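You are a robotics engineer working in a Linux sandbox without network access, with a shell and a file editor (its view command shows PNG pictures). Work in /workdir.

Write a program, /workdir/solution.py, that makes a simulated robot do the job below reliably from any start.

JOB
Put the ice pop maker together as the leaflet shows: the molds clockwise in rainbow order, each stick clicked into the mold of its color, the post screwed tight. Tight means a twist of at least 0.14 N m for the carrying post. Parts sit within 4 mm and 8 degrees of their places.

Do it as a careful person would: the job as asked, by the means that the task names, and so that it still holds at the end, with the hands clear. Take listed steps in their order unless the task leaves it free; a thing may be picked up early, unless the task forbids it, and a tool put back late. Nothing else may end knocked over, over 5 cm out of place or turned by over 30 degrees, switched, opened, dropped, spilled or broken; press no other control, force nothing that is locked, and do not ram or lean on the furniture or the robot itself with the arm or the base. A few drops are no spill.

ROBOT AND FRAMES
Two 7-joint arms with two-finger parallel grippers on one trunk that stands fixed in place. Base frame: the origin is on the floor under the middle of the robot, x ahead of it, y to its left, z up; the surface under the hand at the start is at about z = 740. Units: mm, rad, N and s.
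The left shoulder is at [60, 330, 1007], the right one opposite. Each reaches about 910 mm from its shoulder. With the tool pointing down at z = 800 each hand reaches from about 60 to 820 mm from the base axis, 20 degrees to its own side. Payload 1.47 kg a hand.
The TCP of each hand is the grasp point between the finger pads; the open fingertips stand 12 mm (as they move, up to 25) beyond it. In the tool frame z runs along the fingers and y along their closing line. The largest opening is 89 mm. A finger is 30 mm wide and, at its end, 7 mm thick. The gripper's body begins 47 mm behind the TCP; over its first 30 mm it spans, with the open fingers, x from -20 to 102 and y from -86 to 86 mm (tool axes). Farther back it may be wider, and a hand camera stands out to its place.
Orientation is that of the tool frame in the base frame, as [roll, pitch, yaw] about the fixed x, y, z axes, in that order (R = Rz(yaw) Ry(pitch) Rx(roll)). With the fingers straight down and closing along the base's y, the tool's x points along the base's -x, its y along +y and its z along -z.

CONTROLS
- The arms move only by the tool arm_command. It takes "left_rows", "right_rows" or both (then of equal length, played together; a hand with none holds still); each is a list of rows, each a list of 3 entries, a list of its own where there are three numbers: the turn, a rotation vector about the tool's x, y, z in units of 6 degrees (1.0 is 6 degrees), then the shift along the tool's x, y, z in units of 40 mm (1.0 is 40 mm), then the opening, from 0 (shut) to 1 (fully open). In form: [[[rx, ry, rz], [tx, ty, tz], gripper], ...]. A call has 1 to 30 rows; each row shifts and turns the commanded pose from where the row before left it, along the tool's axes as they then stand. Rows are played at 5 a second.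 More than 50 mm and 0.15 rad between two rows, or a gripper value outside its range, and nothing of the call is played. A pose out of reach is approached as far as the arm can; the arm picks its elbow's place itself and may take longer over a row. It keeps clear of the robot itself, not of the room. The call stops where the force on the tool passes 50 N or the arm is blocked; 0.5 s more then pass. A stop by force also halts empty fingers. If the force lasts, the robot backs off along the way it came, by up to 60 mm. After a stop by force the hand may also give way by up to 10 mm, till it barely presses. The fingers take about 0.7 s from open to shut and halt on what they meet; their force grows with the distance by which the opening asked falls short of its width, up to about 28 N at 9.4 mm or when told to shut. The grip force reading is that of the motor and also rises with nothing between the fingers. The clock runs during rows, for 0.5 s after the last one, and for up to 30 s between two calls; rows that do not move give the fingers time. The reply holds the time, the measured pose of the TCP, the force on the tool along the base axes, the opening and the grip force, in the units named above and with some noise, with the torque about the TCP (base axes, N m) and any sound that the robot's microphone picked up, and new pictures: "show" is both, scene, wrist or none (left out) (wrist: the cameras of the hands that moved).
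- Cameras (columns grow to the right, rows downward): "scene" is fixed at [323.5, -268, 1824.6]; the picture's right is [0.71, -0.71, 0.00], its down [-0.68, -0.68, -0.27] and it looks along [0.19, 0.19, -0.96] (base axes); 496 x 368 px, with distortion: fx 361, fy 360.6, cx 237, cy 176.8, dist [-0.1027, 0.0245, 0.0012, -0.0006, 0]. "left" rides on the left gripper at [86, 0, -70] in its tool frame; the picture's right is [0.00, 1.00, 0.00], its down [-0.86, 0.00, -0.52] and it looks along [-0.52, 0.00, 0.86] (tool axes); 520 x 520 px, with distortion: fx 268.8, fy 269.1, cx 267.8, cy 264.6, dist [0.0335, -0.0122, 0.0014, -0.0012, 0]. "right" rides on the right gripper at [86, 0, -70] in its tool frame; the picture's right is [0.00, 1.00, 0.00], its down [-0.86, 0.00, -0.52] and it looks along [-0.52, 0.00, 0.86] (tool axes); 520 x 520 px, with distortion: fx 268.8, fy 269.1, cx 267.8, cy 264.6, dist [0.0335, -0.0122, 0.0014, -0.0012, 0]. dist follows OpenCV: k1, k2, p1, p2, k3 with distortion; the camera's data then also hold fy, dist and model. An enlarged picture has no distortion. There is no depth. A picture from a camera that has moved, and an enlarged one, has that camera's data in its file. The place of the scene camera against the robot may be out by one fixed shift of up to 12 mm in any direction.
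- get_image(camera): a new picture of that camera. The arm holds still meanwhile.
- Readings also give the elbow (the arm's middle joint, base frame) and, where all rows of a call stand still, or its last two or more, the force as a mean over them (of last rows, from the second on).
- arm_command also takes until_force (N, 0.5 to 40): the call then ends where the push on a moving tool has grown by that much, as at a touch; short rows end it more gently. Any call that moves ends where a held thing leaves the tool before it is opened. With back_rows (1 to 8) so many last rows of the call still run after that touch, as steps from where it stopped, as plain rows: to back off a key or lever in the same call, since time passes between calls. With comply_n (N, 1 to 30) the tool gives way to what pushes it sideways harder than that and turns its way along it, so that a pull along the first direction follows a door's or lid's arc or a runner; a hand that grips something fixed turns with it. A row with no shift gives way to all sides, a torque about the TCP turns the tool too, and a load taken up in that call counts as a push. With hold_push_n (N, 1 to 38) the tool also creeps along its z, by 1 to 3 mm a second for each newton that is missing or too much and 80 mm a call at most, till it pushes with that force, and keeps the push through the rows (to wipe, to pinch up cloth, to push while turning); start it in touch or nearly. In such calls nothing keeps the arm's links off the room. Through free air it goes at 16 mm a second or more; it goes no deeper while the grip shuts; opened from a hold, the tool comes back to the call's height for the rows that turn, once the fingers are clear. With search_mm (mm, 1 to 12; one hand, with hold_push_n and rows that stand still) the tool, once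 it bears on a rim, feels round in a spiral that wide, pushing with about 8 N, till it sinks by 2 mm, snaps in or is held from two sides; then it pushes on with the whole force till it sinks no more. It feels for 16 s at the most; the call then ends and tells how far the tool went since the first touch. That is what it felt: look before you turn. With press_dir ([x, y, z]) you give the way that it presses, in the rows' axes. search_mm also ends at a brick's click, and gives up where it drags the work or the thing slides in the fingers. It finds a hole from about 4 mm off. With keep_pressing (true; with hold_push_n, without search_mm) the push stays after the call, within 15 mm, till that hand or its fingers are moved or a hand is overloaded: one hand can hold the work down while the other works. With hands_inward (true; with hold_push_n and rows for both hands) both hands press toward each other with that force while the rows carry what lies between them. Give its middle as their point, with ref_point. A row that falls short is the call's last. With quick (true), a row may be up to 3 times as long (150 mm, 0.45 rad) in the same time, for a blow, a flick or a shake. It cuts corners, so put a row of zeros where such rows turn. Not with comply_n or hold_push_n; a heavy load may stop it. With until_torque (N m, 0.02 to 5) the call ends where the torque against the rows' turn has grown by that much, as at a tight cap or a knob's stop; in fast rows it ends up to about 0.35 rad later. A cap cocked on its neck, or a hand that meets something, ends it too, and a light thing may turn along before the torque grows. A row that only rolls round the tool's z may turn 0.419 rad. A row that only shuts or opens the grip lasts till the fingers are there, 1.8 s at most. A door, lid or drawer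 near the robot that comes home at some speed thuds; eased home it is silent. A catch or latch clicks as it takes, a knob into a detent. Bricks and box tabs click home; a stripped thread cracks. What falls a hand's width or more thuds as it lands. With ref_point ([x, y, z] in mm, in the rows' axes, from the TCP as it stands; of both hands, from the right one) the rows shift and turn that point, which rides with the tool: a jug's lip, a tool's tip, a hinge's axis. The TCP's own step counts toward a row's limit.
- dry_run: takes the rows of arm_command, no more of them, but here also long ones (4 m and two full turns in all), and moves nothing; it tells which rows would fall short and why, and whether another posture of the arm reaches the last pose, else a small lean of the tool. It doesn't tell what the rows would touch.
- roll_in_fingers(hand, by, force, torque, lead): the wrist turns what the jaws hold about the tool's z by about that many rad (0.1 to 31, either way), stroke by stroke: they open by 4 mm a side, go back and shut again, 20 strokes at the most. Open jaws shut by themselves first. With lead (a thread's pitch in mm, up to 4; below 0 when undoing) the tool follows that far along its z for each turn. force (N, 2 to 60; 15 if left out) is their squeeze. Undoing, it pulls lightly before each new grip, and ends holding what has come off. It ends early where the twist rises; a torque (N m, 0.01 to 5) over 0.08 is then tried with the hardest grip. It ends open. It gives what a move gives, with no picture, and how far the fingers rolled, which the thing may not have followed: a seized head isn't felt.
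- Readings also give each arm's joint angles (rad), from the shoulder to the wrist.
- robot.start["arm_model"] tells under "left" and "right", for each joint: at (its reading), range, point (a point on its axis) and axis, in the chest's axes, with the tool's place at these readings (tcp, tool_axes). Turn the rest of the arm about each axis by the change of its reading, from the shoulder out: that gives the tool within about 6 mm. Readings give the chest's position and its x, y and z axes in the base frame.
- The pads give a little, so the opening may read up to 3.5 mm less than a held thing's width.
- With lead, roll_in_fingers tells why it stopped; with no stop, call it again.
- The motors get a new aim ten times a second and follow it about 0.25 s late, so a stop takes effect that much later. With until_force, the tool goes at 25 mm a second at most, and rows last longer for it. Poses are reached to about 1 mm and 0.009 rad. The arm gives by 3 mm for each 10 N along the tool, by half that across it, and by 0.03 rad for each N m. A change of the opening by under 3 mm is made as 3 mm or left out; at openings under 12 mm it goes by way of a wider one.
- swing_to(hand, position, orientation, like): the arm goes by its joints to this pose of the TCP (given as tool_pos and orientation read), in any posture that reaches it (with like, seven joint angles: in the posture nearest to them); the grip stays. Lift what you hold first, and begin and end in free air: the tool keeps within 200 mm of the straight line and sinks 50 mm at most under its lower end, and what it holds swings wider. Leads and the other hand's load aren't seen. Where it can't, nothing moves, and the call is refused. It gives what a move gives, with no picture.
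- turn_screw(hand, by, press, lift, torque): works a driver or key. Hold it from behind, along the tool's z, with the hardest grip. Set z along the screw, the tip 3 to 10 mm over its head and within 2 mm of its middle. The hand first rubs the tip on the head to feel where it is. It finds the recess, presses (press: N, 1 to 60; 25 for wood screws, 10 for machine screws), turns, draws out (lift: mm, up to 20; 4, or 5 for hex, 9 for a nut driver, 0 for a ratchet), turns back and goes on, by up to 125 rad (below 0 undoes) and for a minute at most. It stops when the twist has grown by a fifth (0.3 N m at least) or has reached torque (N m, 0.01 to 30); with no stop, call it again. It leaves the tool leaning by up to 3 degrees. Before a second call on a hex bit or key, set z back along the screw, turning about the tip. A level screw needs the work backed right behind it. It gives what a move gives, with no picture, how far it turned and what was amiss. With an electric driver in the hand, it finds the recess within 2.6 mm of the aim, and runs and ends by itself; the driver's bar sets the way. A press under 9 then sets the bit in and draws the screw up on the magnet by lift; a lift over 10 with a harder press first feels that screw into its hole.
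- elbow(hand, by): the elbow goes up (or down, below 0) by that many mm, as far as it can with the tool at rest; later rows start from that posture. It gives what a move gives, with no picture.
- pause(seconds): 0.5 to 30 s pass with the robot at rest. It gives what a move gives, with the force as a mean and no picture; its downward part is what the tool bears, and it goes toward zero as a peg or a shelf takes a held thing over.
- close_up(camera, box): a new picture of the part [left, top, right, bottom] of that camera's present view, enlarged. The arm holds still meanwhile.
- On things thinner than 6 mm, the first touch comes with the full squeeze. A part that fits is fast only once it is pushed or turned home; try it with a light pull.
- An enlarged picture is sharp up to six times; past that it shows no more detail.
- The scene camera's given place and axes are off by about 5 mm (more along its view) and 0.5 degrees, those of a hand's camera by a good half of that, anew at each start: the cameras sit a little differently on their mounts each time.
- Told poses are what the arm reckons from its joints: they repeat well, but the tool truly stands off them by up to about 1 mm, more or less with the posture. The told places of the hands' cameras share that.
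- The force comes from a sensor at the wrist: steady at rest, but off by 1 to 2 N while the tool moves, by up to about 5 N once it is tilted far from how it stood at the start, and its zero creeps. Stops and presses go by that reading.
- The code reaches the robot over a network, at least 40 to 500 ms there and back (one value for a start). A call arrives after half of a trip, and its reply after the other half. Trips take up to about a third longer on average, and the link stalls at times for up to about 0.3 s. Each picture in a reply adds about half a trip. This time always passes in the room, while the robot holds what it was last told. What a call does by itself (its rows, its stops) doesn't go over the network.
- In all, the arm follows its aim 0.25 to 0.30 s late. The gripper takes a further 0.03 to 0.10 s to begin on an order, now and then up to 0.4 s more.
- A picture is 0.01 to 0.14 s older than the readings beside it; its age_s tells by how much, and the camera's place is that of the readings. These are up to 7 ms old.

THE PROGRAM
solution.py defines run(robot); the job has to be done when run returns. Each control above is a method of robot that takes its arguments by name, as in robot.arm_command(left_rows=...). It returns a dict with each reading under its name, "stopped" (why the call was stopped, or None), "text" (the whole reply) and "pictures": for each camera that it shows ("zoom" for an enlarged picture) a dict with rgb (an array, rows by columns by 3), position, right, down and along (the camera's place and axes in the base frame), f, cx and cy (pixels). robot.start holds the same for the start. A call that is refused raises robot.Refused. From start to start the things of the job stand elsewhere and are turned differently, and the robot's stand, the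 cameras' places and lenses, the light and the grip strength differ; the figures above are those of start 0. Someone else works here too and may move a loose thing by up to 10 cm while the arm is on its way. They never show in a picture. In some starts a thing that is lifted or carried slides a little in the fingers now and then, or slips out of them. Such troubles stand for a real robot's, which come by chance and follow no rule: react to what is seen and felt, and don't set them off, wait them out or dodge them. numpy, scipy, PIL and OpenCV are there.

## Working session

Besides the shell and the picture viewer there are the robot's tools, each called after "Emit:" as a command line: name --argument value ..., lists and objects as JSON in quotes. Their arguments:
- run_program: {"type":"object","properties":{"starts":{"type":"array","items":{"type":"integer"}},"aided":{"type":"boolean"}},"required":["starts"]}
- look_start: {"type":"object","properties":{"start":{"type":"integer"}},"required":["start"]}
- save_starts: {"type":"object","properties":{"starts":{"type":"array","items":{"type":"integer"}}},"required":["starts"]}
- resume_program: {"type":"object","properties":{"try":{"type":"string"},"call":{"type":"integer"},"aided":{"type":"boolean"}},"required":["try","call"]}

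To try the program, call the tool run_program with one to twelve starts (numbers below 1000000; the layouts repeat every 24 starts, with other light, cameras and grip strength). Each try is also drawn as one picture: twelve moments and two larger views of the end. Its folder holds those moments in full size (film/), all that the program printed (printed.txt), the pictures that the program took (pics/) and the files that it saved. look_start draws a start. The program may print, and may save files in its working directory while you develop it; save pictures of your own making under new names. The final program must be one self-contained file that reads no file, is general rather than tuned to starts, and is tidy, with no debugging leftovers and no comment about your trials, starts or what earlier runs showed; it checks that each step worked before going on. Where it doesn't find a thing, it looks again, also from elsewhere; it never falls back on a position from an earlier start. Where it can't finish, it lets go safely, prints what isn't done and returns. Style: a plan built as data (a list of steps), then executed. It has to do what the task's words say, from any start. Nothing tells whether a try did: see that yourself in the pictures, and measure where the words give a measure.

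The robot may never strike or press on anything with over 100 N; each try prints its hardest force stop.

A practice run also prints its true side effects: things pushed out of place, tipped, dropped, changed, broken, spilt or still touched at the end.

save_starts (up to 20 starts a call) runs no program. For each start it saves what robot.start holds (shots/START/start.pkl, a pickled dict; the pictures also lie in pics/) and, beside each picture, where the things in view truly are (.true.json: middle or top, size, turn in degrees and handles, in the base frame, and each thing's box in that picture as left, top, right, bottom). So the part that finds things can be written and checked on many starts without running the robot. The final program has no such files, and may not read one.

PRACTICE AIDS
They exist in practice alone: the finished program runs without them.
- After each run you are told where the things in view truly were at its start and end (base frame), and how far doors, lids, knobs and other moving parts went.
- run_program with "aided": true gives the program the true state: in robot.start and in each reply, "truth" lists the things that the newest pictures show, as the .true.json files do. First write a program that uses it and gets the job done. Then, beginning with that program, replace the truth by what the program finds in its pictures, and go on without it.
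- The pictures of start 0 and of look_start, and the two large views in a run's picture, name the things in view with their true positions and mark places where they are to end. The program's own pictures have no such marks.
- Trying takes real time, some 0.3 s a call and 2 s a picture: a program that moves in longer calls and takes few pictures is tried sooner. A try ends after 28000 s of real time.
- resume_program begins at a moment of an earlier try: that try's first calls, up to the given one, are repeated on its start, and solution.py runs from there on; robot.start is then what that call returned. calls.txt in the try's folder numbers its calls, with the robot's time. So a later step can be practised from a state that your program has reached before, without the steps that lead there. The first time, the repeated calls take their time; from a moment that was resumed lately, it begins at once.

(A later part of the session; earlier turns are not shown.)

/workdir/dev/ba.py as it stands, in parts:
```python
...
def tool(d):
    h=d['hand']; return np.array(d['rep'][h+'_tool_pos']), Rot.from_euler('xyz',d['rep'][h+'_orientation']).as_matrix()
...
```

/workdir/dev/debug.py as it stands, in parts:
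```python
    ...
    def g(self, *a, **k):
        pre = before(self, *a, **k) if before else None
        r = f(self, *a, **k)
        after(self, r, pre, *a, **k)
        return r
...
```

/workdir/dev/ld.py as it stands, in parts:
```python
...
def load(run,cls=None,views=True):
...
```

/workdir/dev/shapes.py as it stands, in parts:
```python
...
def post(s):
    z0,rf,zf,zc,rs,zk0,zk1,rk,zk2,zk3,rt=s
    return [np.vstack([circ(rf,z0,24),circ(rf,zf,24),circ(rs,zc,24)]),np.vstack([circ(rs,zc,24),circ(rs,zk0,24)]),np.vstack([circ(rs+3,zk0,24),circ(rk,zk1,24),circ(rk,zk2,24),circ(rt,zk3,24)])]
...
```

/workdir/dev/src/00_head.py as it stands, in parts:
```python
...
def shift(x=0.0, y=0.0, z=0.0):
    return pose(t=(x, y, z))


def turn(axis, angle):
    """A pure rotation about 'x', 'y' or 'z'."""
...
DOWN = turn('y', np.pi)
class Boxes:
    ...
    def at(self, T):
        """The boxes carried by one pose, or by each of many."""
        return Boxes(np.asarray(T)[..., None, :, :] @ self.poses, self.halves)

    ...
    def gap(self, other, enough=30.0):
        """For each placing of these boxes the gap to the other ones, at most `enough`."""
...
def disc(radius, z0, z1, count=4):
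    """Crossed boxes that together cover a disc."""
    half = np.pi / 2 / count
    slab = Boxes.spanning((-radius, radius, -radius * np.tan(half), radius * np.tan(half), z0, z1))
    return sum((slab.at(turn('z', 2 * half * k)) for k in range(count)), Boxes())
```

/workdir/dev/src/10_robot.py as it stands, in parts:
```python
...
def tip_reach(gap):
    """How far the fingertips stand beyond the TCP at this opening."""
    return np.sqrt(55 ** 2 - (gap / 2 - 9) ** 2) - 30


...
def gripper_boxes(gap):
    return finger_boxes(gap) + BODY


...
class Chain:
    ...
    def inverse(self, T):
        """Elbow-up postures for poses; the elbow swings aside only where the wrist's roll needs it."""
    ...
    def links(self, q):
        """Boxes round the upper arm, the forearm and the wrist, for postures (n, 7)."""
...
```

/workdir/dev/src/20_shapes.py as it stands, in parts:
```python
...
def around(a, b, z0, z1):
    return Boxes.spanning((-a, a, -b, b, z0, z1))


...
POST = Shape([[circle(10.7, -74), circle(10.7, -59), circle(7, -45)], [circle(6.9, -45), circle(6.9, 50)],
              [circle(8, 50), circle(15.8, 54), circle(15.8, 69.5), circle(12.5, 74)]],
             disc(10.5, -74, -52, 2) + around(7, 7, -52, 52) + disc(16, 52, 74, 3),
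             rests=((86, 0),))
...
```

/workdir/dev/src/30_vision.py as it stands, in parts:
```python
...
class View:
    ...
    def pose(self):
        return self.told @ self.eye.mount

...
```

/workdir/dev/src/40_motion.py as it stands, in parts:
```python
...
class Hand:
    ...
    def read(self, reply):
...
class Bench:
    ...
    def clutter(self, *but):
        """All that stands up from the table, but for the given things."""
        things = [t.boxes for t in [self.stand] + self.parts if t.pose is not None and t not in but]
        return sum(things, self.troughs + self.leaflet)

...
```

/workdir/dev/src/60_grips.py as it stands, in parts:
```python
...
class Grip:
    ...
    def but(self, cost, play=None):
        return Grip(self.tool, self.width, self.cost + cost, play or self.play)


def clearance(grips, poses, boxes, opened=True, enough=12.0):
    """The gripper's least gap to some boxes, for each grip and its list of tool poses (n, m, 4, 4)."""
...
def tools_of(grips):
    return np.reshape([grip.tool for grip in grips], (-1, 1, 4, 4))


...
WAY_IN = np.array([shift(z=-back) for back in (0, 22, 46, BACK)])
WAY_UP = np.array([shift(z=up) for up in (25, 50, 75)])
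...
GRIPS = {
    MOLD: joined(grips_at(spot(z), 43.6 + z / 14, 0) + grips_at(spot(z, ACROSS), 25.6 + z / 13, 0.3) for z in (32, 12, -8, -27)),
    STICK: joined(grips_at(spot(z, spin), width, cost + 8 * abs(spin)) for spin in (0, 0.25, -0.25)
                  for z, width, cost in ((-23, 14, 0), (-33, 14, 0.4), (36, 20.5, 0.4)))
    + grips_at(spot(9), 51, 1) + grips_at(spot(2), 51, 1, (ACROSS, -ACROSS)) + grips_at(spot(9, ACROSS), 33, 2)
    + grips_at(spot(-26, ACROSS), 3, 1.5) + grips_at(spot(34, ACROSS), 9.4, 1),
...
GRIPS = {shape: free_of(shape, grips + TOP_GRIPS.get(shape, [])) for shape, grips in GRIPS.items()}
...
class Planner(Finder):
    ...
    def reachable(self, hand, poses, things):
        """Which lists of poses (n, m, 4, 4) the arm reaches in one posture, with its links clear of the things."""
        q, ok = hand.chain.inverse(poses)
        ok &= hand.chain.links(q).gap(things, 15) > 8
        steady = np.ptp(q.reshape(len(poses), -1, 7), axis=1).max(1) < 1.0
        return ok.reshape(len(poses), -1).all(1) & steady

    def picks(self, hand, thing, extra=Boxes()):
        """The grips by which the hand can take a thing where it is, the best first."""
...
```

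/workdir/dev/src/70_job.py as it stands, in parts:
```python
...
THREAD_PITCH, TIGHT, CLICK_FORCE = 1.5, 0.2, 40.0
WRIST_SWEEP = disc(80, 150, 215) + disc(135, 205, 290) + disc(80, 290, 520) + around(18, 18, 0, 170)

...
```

```bash
cd /workdir && wc -l dev/src/*; for d in runs/010_*; do echo "== $d"; cat $d/printed.txt; cat $d/log.txt | cut -c1-420; echo; done
```

```text
  131 dev/src/00_head.py
  117 dev/src/10_robot.py
   71 dev/src/20_shapes.py
  393 dev/src/30_vision.py
  214 dev/src/40_motion.py
  179 dev/src/50_finding.py
  229 dev/src/60_grips.py
  258 dev/src/70_job.py
 1592 total
== runs/010_start0
[  76 #35] offset (0, 0, 0)
[ 112 #38] stand True [16] [ 0.9  0.7 -0. ] [ 0.   0.  -0.4] err [ 0.3 -0.8  0.9] tilt 0/0
[ 112 #38] slide left stand w50 play7 cost0.2 z27 lean0 [-27.3  30.    0. ]
[ 139 #51] stand True [18] [ 1.1 -1.6  0. ] [0.  0.  0.3] err [-0.8  0.1  0.9] tilt 0/0
[ 144 #55] located post err [0.2 0.3 0.5] tilt 84/84 ['19:0.76', '20:0.74']
[ 144 #55] pick post left w14 play7 cost1.2 z-25 lean80 tilt 4
[ 160 #63] grip left [22] gap 13.6 score 0.78 moved [-0.1 -2.4  0.5] [ 0.1 -0.4  0.2] err [0.3 0.6 1.3] tilt 84/84
[ 160 #63] pass left w32 play6 cost0.0 z60 lean0 [430.2  12.6 857. ]
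[ 172 #69] grip left [23, 24] gap 13.6 score 0.56 moved [-0.9  3.9  0.4] [ 2.7  1.  -0.2] err [ 1.4 -0.8 -0.4] tilt 37/40
[ 186 #77] grip right [25, 26] gap 31.3 score 0.56 moved [ 0.1 -1.6  0.1] [-3.  -0.5  2. ] err [1.4 0.3 0.5] tilt 40/40
[ 198 #81] stand True [27] [0.  0.3 0. ] [ 0. -0. -0.] err [-0.5 -0.1  0.9] tilt 0/0
[ 198 #81] TROUBLE the stand cannot be held
[ 206 #85] stand True [28] [-0.2  0.   0. ] [0. 0. 0.] err [-0.4  0.1  1. ] tilt 0/0
[ 206 #86] grip right [29] gap 31.3 score 0.61 moved [ 0.5  1.8 -1. ] [ 1.5 -0.1 -1. ] err [ 0.9 -2.7  0.2] tilt 2/1
[ 210 #88] stand True [30] [-0.   0.1  0. ] [0. 0. 0.] err [-0.3  0.1  1. ] tilt 0/0
[ 210 #88] TROUBLE the stand cannot be held

== runs/010_start17
[  68 #36] offset (2.5, 0, 0)
[ 104 #39] stand True [16] [-1.2  0.  -0.1] [-0.   0.  -0.2] err [-0.2  1.8  1.1] tilt 0/0
[ 104 #39] slide left stand w50 play7 cost0.2 z27 lean0 [-169.8   30.     0. ]
[ 133 #52] stand True [18] [0.4 0.8 0. ] [0.  0.  0.1] err [0.2 0.7 1.1] tilt 0/0
[ 138 #56] located post err [ 0.1 -0.2 -0. ] tilt 92/92 ['19:0.74', '20:0.75']
[ 138 #56] pick post left w14 play7 cost0.9 z22 lean100 tilt 8
[ 150 #63] grip left [22] gap 13.7 score 0.28 moved [ 1.1  4.6 -1.6] [ 6.1 -1.6  0.1] err [-1.  -0.3  5.4] tilt 98/92
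[ 150 #63] pass left w32 play6 cost0.7 z60 lean0 [499.8  34.9 847.4]
[ 160 #69] grip left [23, 24] gap 13.7 score 0.48 moved [-1.1 -5.7  1.2] [-5.9  1.7 -0.2] err [-0.3 -0.6 -0.6] tilt 47/47
[ 172 #77] grip right [25, 26] gap 31.2 score 0.66 moved [ 0.2 -0.3 -1.1] [-0.1  0.  -0.2] err [-0.1  0.9 -1.9] tilt 47/47
[ 180 #81] stand True [27] [-0.  -0.1  0. ] [ 0. -0.  0.] err [0.1 0.8 1.1] tilt 0/0
[ 180 #81] TROUBLE the stand cannot be held
[ 186 #85] stand True [28] [ 0.  -0.1 -0. ] [ 0. -0. -0.] err [0.  0.7 1.1] tilt 0/0
[ 186 #86] grip right [29] gap 31.2 score 0.62 moved [-0.7  0.3 -0.6] [ 0.2  0.1 -0.9] err [ 0.3 -0.1 -1.1] tilt 0/0
[ 189 #88] stand True [30] [-0.1  0.   0. ] [ 0. -0.  0.] err [0.  0.8 1.1] tilt 0/0
[ 189 #88] TROUBLE the stand cannot be held

== runs/010_start23
[  75 #36] offset (2.5, 0, 0)
[ 112 #39] stand True [16] [ 0.9 -1.2 -0.1] [-0.   0.   0.2] err [-1.3 -0.5  1.6] tilt 0/0
[ 112 #39] slide left stand w50 play7 cost0.2 z27 lean0 [-164.7   15.     0. ]
[ 142 #52] stand True [18] [-0.1  0.6 -0. ] [0.  0.  0.1] err [-1.   0.3  1.6] tilt 0/0
[ 148 #56] located post err [-0.1 -0.1  1. ] tilt 91/92 ['19:0.61', '20:0.71']
[ 148 #56] pick post left w14 play7 cost0.0 z22 lean90 tilt 2
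[ 163 #63] grip left [22] gap 13.7 score 0.80 moved [ 0.1 -0.2  1.3] [-0.  -0.2  0. ] err [ 0.1 -0.3  2.3] tilt 91/91
[ 163 #63] pass left w32 play6 cost0.0 z60 lean0 [429.9  29.2 841.8]
[ 175 #69] grip left [23, 24] gap 13.7 score 0.59 moved [-0.3 -0.3 -0.2] [ 0.4  0.  -0. ] err [-0.1  0.6  1. ] tilt 46/45
[ 188 #77] grip right [25, 26] gap 31.9 score 0.57 moved [-0.  -2.7  0. ] [-0.3 -0.  -3.7] err [ 0.2 -1.  -1.3] tilt 45/45
[ 197 #79] stopped swing_to stopped (right hand): the held thing left the tool; the commanded pose is now the measured one
[ 197 #79] TROUBLE the right arm was stopped: stopped (right hand): the held thing left the tool; the commanded pose is now the measured one
[ 203 #84] stand True [27] [ 0.7 -0.9 -0.1] [-0.   0.   0.2] err [-1.8 -0.5  1.6] tilt 0/0
[ 222 #96] located post err [-1.  -0.4 -0.9] tilt 73/73 ['31:0.80', '32:0.78']
[ 222 #96] pick post right w14 play7 cost0.0 z-1 lean70 tilt 5
[ 240 #103] grip right [34] gap 14.1 score 0.79 moved [ 0.1 -0.3 -0.3] [0.1 0.  0. ] err [-0.4 -0.1 -0.7] tilt 74/73
[ 240 #103] pass right w32 play6 cost0.0 z60 lean0 [499.7 -29.  852.2]
[ 248 #108] grip right [35, 36] gap 14.1 score 0.60 moved [ 0.2  1.1 -0.3] [-0.9  0.4  0.2] err [-0.6 -0.4 -0.1] tilt 54/55
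[ 260 #116] grip left [37, 38] gap 31.5 score 0.65 moved [-0.2  0.3  0.5] [ 0.2 -0.2 -0.5] err [-0.1 -0.3  0.1] tilt 54/54
[ 271 #120] stand True [39] [ 0.1  0.2 -0.1] [-0.  0.  0.] err [-1.5 -0.6  1.5] tilt 0/0
[ 271 #120] TROUBLE the stand cannot be held

== runs/010_start5
[  76 #37] offset (2.5, 0, 0)
[ 107 #39] stand True [16] [ 0.2 -0.1 -0. ] [ 0. -0. -0.] err [-0.5 -0.6  1. ] tilt 0/0
[ 107 #39] slide left stand w50 play7 cost0.2 z27 lean0 [-121.5  -15.     0. ]
[ 137 #51] stand True [18] [ 0.4 -0.   0. ] [ 0.  -0.  -0.4] err [-0.7 -0.7  1. ] tilt 0/0
[ 142 #55] located post err [0.1 1.1 1. ] tilt 86/88 ['19:0.86', '20:0.70']
[ 142 #55] TROUBLE there is no way to take the post
[ 149 #59] stand True [21] [ 0.   0.2 -0. ] [ 0. -0.  0.] err [-0.5 -0.7  1. ] tilt 0/0
[ 158 #65] located post err [ 0.4 -0.9  0.7] tilt 88/88 ['22:0.85', '23:0.70']
[ 158 #65] TROUBLE there is no way to take the post
```

```bash
cd /workdir && python3 - <<'EOF'
p='dev/src/70_job.py'; s=open(p).read()
s=s.replace("WRIST_SWEEP = disc(80, 150, 215) + disc(135, 205, 290) + disc(80, 290, 520) + around(18, 18, 0, 170)",
"WRIST_SWEEP = around(18, 18, 0, 140) + disc(48, 135, 205) + disc(82, 200, 225) + disc(122, 220, 290) + disc(75, 290, 520)")
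open(p,'w').write(s)
EOF
cat > dev/t6.py <<'EOF'
exec(open('dev/ld.py').read())
def desc(g): return 'w%.0f play%.0f cost%.1f z%.0f lean%.0f'%(g.width,g.play,g.cost,(g.tool@shift(z=tip_reach(g.width)-10))[2,3],np.degrees(np.arccos(-g.tool[2,2])))
for r in ('010_start0','010_start17','010_start23'):
    b=load(r); b.post.pose=None
    for h in b.hands:
        P=b.picks(h,b.stand,WRIST_SWEEP.at(b.stand.pose)); print(r,h.name,len(P),[(desc(g),'%.0f'%gripper_boxes(50).at(g.tool).gap(WRIST_SWEEP)[0]) for g in P[:3]])
b=load('010_start5'); p=b.post; h=b.left
G=GRIPS[POST]; T=p.pose@tools_of(G); tilt=np.arccos(-T[:,0,2,2]); k=tilt<1.05; G=[g.but(0,3.5) for g,x in zip(G,k) if x]; T=T[k]; tilt=tilt[k]
fl=clearance(G,T,b.table+b.plates,False); flo=clearance(G,T,b.table+b.plates,True); ok0=h.chain.inverse(T)[1]; ok1=h.chain.inverse(WAY_UP[-1]@T)[1]; ok2=h.chain.inverse(T@WAY_IN[-1])[1]
print(len(G),(fl>1.2).sum(),ok0.sum(),ok1.sum(),ok2.sum(),((fl>1.2)&ok0).sum(),((fl>1.2)&ok0&ok1).sum())
for i in np.argsort(-fl*ok0)[:8]: print(desc(G[i]),'tilt %.0f floor %.1f %.1f'%(np.degrees(tilt[i]),fl[i],flo[i]),ok0[i],ok1[i],ok2[i],h.chain.inverse(T[i])[0][0]*10, len(b.picks(h,p)))
EOF
python3 dev/t6.py
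```

```text
010_start0 left 0 []
010_start0 right 0 []
010_start17 left 0 []
010_start17 right 0 []
010_start23 left 0 []
010_start23 right 0 []
917 54 243 276 211 2 2
w14 play4 cost2.6 z23 lean80 tilt 35 floor 2.8 0.8 True True True [-0.5 10.1  0.  13.  -6.3  3.  22.6] 0
w14 play4 cost2.6 z23 lean80 tilt 35 floor 2.8 0.8 True True True [-0.5 10.1  0.  13.  -6.3  3.  -8.8] 0
w14 play4 cost2.6 z24 lean70 tilt 38 floor 0.7 -1.3 True True True [ 0.  10.4  0.  12.  -8.7  5.1 -6.3] 0
w14 play4 cost2.6 z24 lean70 tilt 38 floor 0.7 -1.3 True True True [ 0.  10.4  0.  12.  -8.7  5.1 25.1] 0
w14 play4 cost2.6 z21 lean100 tilt 46 floor 0.4 -2.0 True False False [  2.4  10.5  -4.   13.2  17.    3.3 -28.7] 0
w14 play4 cost1.0 z23 lean80 tilt 35 floor 0.4 -1.6 True True True [-0.5 10.2  0.  12.9 -6.3  3.1 22.6] 0
w14 play4 cost1.0 z23 lean80 tilt 35 floor 0.4 -1.6 True True True [-0.5 10.2  0.  12.9 -6.3  3.1 -8.8] 0
w14 play4 cost0.0 z22 lean100 tilt 47 floor -5.1 -7.7 False False False [ -1.5  15.    0.    4.    2.6  18.  -15.1] 0
```

```bash
cd /workdir && cat > dev/t6.py <<'EOF'
exec(open('dev/ld.py').read())
b=load('010_start5'); p=b.post; h=b.left
for tilt in range(10,50,5):
    row=[]
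    for r in range(740,860,10):
        T=shift(60+r,330,766)@turn('y',-np.radians(tilt))@turn('z',1.57)@DOWN; q,ok=h.chain.inverse(np.array([T,T@WAY_IN[-1],WAY_UP[-1]@T])); row.append(''.join('+' if o else '-' for o in ok)+'%.1f/%.1f'%(q[0,3],q[0,5]))
    print(tilt,*row)
G=[g.but(0,3.5) for g in GRIPS[POST]]; T=p.pose@tools_of(G); k=(np.arccos(-T[:,0,2,2])<1)&h.chain.inverse(T)[1]; G=[g for g,x in zip(G,k) if x]; T=T[k]
k=clearance(G,T,b.table,False)>1.2;G=[g for g,x in zip(G,k) if x]; T=T[k]; c=b.clutter(p)+b.walls
print(clearance(G,T@WAY_IN,c),clearance(G,WAY_UP@T,c,False),b.reachable(h,np.hstack([T, T @ WAY_IN[-1], WAY_UP[-1] @ T]),c+b.table), h.chain.links(h.chain.inverse(T)[0]).gap(c+b.table))
print(h.chain.inverse(np.hstack([T, T @ WAY_IN[-1], WAY_UP[-1] @ T]))[0]*10)
EOF
python3 dev/t6.py
```

```text
10 +++1.0/0.9 +++0.8/1.0 ++-0.7/1.0 -+-0.4/1.1 ---0.4/1.1 ---0.4/1.1 ---0.4/1.1 ---0.4/1.1 ---0.4/1.0 ---0.4/1.0 ---0.4/1.0 ---0.4/1.0
15 +++1.2/0.7 +++1.1/0.7 +++1.0/0.8 +++0.8/0.9 ++-0.7/0.9 -+-0.4/1.0 ---0.4/1.0 ---0.4/1.0 ---0.4/1.0 ---0.4/1.0 ---0.4/0.9 ---0.4/0.9
20 +++1.3/0.5 +++1.2/0.6 +++1.1/0.6 +++1.0/0.6 +++0.9/0.7 +++0.8/0.8 -+-0.6/0.9 -+-0.4/0.9 -+-0.4/0.9 ---0.4/0.9 ---0.4/0.9 ---0.4/0.8
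25 +++1.4/0.4 +++1.3/0.4 +++1.3/0.4 +++1.2/0.5 +++1.1/0.5 +++1.0/0.6 +++0.9/0.6 +++0.7/0.7 -+-0.4/0.8 -+-0.4/0.8 -+-0.4/0.8 ---0.4/0.8
30 --+1.5/0.2 --+1.4/0.2 --+1.4/0.3 +-+1.3/0.3 +++1.2/0.3 +++1.1/0.4 +++1.1/0.4 +++1.0/0.5 +++0.8/0.5 +++0.6/0.6 -+-0.4/0.7 -+-0.4/0.7
35 ---1.6/0.1 ---1.5/0.1 ---1.4/0.1 ---1.4/0.1 ---1.3/0.2 --+1.2/0.2 --+1.2/0.3 --+1.1/0.3 +-+1.0/0.3 +-+0.9/0.4 +++0.7/0.5 -+-0.4/0.6
40 ---1.6/-0.1 ---1.6/-0.1 ---1.5/-0.0 ---1.4/-0.0 ---1.4/0.0 ---1.3/0.1 ---1.2/0.1 ---1.2/0.1 ---1.1/0.2 --+1.0/0.2 --+0.9/0.3 +-+0.7/0.4
45 ---1.7/-0.2 ---1.6/-0.2 ---1.5/-0.2 ---1.5/-0.2 ---1.4/-0.1 ---1.4/-0.1 ---1.3/-0.1 ---1.2/-0.0 ---1.1/0.0 ---1.1/0.1 ---1.0/0.1 ---0.8/0.2
[-2.6 -4.9] [2.7 2.6] [ True  True] [20. 20.]
[[ -0.5  10.1   0.   13.   -6.3   3.   -8.8]
 [ -0.4   7.7   0.   15.5  -6.7   3.   -8.2]
 [ -0.4   8.6   0.   13.4  -5.    4.  -10.1]
 [ -0.5  10.1   0.   13.   -6.3   3.   22.6]
 [ -0.4   7.7   0.   15.5  -6.7   3.   23.2]
 [ -0.4   8.6   0.   13.4  -5.    4.   21.3]]
```

```bash
cd /workdir; wc -l dev/src/*; cat dev/build.sh; cat dev/src/00_head.py dev/src/10_robot.py
```

```text
  131 dev/src/00_head.py
  117 dev/src/10_robot.py
   71 dev/src/20_shapes.py
  393 dev/src/30_vision.py
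  214 dev/src/40_motion.py
  179 dev/src/50_finding.py
  229 dev/src/60_grips.py
  258 dev/src/70_job.py
 1592 total
#!/bin/bash
# build.sh final | build.sh <extra files...>
cd /workdir
if [ "$1" = final ]; then cat dev/src/*.py > solution.py; else cat dev/src/*.py dev/debug.py "$@" > solution.py; fi
python3 -m py_compile solution.py && wc -l solution.py
"""Puts the ice pop maker together in the leaflet's order: post, molds, sticks.

Known shapes are fitted to the hand cameras' pictures to find every part. A part that lies is
picked from above and passed to the other hand, which takes it by its top and sets it in.
Lengths are in mm, angles in rad and forces in N; poses are 4 x 4 matrices.
"""
import itertools

import cv2
import numpy as np
from scipy.spatial.transform import Rotation as Rot

HANDS = ('left', 'right')
RAINBOW = ('red', 'orange', 'yellow', 'green', 'blue')
TABLE_Z = 740.0
UP = np.array([0.0, 0.0, 1.0])


class Trouble(Exception):
    """A step did not go as it should."""


# ---------------------------------------------------------------- poses and boxes

def pose(R=None, t=(0, 0, 0)):
    T = np.eye(4)
    T[:3, 3] = t
    if R is not None:
        T[:3, :3] = R
    return T


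def shift(x=0.0, y=0.0, z=0.0):
    return pose(t=(x, y, z))


def turn(axis, angle):
    """A pure rotation about 'x', 'y' or 'z'."""
    T, (i, j) = np.eye(4), {'x': (1, 2), 'y': (2, 0), 'z': (0, 1)}[axis]
    T[i, i] = T[j, j] = np.cos(angle)
    T[j, i] = np.sin(angle)
    T[i, j] = -T[j, i]
    return T


def placed(T, points):
    return np.asarray(points) @ T[:3, :3].T + T[:3, 3]


def unit(v):
    return np.asarray(v, float) / np.linalg.norm(v, axis=-1, keepdims=True)


def frame(z, x, t=(0, 0, 0)):
    """The pose with this z axis and an x axis as near to the given one as can be."""
    z = unit(z)
    y = unit(np.cross(z, x))
    return pose(np.column_stack([np.cross(y, z), y, z]), t)


def yaw_of(T):
    return np.arctan2(T[1, 0], T[0, 0])


def apart(A, B):
    """Distance and angle between two poses."""
    cos = (np.trace(A[:3, :3].T @ B[:3, :3]) - 1) / 2
    return np.linalg.norm(A[:3, 3] - B[:3, 3]), np.arccos(np.clip(cos, -1, 1))


inv = np.linalg.inv
DOWN = turn('y', np.pi)


class Boxes:
    """Oriented boxes: poses (..., n, 4, 4) and half sizes (n, 3)."""

    def __init__(self, poses=(), halves=()):
        self.halves = np.reshape(halves, (-1, 3)).astype(float)
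        self.poses = np.asarray(poses, float) if len(self.halves) else np.zeros((0, 4, 4))

    @staticmethod
    def spanning(*spans):
        """Boxes along the axes, each given as (x0, x1, y0, y1, z0, z1)."""
        ends = np.reshape(spans, (-1, 3, 2))
        return Boxes([pose(t=e.mean(1)) for e in ends], np.abs(ends[..., 1] - ends[..., 0]) / 2)

    def __add__(self, other):
        return Boxes(np.concatenate([self.poses, other.poses], -3), np.vstack([self.halves, other.halves]))

    def at(self, T):
        """The boxes carried by one pose, or by each of many."""
        return Boxes(np.asarray(T)[..., None, :, :] @ self.poses, self.halves)

    def grown(self, margin):
        return Boxes(self.poses, np.maximum(self.halves + margin, 0.1))

    def gap(self, other, enough=30.0):
        """For each placing of these boxes the gap to the other ones, at most `enough`."""
        A = self.poses.reshape(-1, len(self.halves), 4, 4)
        gaps = np.full(len(A), float(enough))
        for B, b in zip(other.poses, other.halves):
            centres = (A[..., :3, 3] - B[:3, 3]) @ B[:3, :3]
            rough = np.linalg.norm(np.maximum(np.abs(centres) - b, 0), axis=-1)
            i, j = np.nonzero(rough - np.linalg.norm(self.halves, axis=1) < enough)
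            if not len(i):
                continue
            t, a, edges = centres[i, j], self.halves[j], A[i, j, :3, :3].transpose(0, 2, 1) @ B[:3, :3]
            mixed = np.cross(edges[:, :, None], np.eye(3)).reshape(-1, 9, 3)
            axes = np.concatenate([edges, np.broadcast_to(np.eye(3), edges.shape), mixed], 1)
            size = np.linalg.norm(axes, axis=2)
            room = (np.abs(axes @ t[..., None]) - np.abs(axes @ edges.transpose(0, 2, 1)) @ a[..., None])[..., 0]
            room = np.where(size > 1e-3, (room - np.abs(axes) @ b) / np.maximum(size, 1e-3), -1e3)
            np.minimum.at(gaps, i, room.max(1))
        return gaps

    def hide(self, eye, points):
        """Which points are behind a box, seen from the eye."""
        R, t = self.poses[:, :3, :3], self.poses[:, :3, 3]
        origin = (eye - t)[:, None] @ R
        rays = (points - eye) @ R + 1e-9
        a, b = (-self.halves[:, None] - origin) / rays, (self.halves[:, None] - origin) / rays
        enter, leave = np.minimum(a, b).max(2), np.maximum(a, b).min(2)
        return ((enter < leave) & (enter < 1) & (leave > 0)).any(0)


def disc(radius, z0, z1, count=4):
    """Crossed boxes that together cover a disc."""
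    half = np.pi / 2 / count
    slab = Boxes.spanning((-radius, radius, -radius * np.tan(half), radius * np.tan(half), z0, z1))
    return sum((slab.at(turn('z', 2 * half * k)) for k in range(count)), Boxes())


# ---------------------------------------------------------------- the robot's shape and reach

FULL_GAP = 89.0
CAMERA = frame((-0.517, 0, 0.856), (0, 1, 0), (86, 0, -70))


def tip_reach(gap):
    """How far the fingertips stand beyond the TCP at this opening."""
    return np.sqrt(55 ** 2 - (gap / 2 - 9) ** 2) - 30


def finger_boxes(gap):
    y, tip = gap / 2, tip_reach(gap)
    finger = Boxes.spanning((-16, 16, y, y + 7, tip - 41, tip), (-8, 8, y, y + 13, tip - 41, tip - 10),
                            (-15, 15, y + 1, y + 15.5, -47, tip - 40))
    finger += Boxes([shift(0, y + 20, tip - 54) @ turn('x', -0.8)], [(10, 15, 7)])
    knuckle = np.interp(gap, (0, 18, 44, 89), (51, 60, 70, 86)), np.interp(gap, (0, 18, 44, 89), (-35, -36, -43, -50))
    finger += Boxes.spanning((-7, 7, y + 20, knuckle[0], -85, knuckle[1]))
    return finger + finger.at(turn('z', np.pi))


BODY = (Boxes.spanning((-21, 27, -56, 56, -82, -44), (-34, 36, -52, 52, -150, -82), (-40, 40, -46, 46, -190, -150),
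                       (-58, -30, -24, 24, -120, -81))
        + Boxes([CAMERA @ shift(z=-13), shift(60, 0, -108) @ turn('y', -0.58)], [(15, 15, 14), (30, 5, 5)]))


def gripper_boxes(gap):
    return finger_boxes(gap) + BODY


def own_screens(gap):
    """The parts of a gripper that are in its own camera's way."""
    return (finger_boxes(gap) + Boxes(BODY.poses[:2], BODY.halves[:2])).grown(1.5)


def axis_turns(axis, angles):
    """Rotation matrices about one axis for an array of angles."""
    k = np.array([[0, -axis[2], axis[1]], [axis[2], 0, -axis[0]], [-axis[1], axis[0], 0]])
    a = angles[:, None, None]
    return np.eye(3) + np.sin(a) * k + (1 - np.cos(a)) * (k @ k)


class Chain:
    """Kinematics of one arm, from the model that the robot tells."""

    def __init__(self, start, hand):
        model = start['arm_model'][hand]
        chest = pose(np.array(start['chest axes'], float).T, start['chest position'])
        self.zero = np.array(model['at'], float)
        self.low, self.high = np.array(model['range'], float).T
        self.points = placed(chest, model['point'])
        self.axes = np.array([unit(chest[:3, :3] @ a) for a in model['axis']])
        self.tool = chest @ frame(model['tool_axes'][2], model['tool_axes'][0], model['tcp'])
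        self.shoulder = self.points[1]

    def forward(self, q):
        """For postures (n, 7): the tool's poses, a point on each joint's axis, and these axes."""
        q = np.atleast_2d(q)
        T = np.tile(np.eye(4), (len(q), 1, 1))
        points, axes = [], []
        for i, (point, axis) in enumerate(zip(self.points, self.axes)):
            points.append(T[:, :3, :3] @ point + T[:, :3, 3])
            axes.append(T[:, :3, :3] @ axis)
            T[:, :3, :3] = T[:, :3, :3] @ axis_turns(axis, q[:, i] - self.zero[i])
            T[:, :3, 3] = points[-1] - T[:, :3, :3] @ point
        return T @ self.tool, np.stack(points, 1), np.stack(axes, 1)

    def solve(self, T, swivel):
        """Postures with the given third joint angle, and whether they reach the poses with room to spare."""
        p, z = T[:, :3, 3], T[:, :3, 2]
        wrist = p - 240 * z - self.shoulder
        q = np.tile([0, 0.2, swivel, 1.5, 0, 1.2, 0], (len(T), 1))
        q[:, 0] = np.arctan2(wrist[:, 1], wrist[:, 0]) * np.sign(self.axes[0, 2]) - 0.7 * swivel
        free = [0, 1, 3, 4, 5]
        for _ in range(16):
            tool, points, axes = self.forward(q)
            miss = np.hstack([p - tool[:, :3, 3], 250 * (z - tool[:, :3, 2])])
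            J = np.concatenate([np.cross(axes, tool[:, None, :3, 3] - points),
                                250 * np.cross(axes, tool[:, None, :3, 2])], 2)[:, free]
            step = np.linalg.solve(J @ J.transpose(0, 2, 1) + 200 * np.eye(5), J @ miss[..., None])[..., 0]
            q[:, free] += step / np.maximum(1, np.abs(step).max(1, keepdims=True) / 0.4)
            q[:, 3] = np.clip(q[:, 3], 0.4, 2.9)
        tool, _, axes = self.forward(q)
        x, wanted = tool[:, :3, 0], T[:, :3, 0]
        q[:, 6] = np.arctan2((np.cross(x, wanted) * axes[:, 6]).sum(1), (x * wanted).sum(1))
        ok = (np.linalg.norm(p - tool[:, :3, 3], axis=1) < 1.5) & (np.linalg.norm(z - tool[:, :3, 2], axis=1) < 0.01)
        ok &= ((q > self.low + 0.12) & (q < self.high - 0.12)).all(1) & (q[:, 3] > 0.62) & (q[:, 3] < 2.7)
        return q, ok & (np.abs(q[:, 4]) < 1.7) & (q[:, 5] > 0.3)

    def inverse(self, T):
        """Elbow-up postures for poses; the elbow swings aside only where the wrist's roll needs it."""
        T = np.reshape(T, (-1, 4, 4))
        q, ok = self.solve(T, 0.0)
        for swivel in (0.4, -0.4, 0.8, -0.8):
            again = np.nonzero(~ok & (np.abs(q[:, 6]) > 2.8))[0]
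            if len(again):
                other, good = self.solve(T[again], swivel)
                q[again[good]], ok[again[good]] = other[good], True
        return q, ok

    def links(self, q):
        """Boxes round the upper arm, the forearm and the wrist, for postures (n, 7)."""
        _, points, axes = self.forward(q)
        wrist = points[:, 6] + axes[:, 6] * ((points[:, 5] - points[:, 6]) * axes[:, 6]).sum(1)[:, None]
        parts = ((points[:, 1], points[:, 3], axes[:, 1], (75, 60, 195)),
                 (points[:, 3], points[:, 5], axes[:, 3], (75, 55, 215)),
                 (points[:, 5], wrist, axes[:, 5], (65, 50, 82)),
                 (wrist, points[:, 6], axes[:, 5], (42, 42, 75)))
        poses = np.tile(np.eye(4), (len(points), len(parts), 1, 1))
        for k, (a, b, side, _) in enumerate(parts):
            z = (b - a) / np.linalg.norm(b - a, axis=1, keepdims=True)
            y = np.cross(z, side)
            y /= np.linalg.norm(y, axis=1, keepdims=True)
            poses[:, k, :3] = np.stack([np.cross(y, z), y, z, (a + b) / 2], 2)
        return Boxes(poses, [part[3] for part in parts])
```

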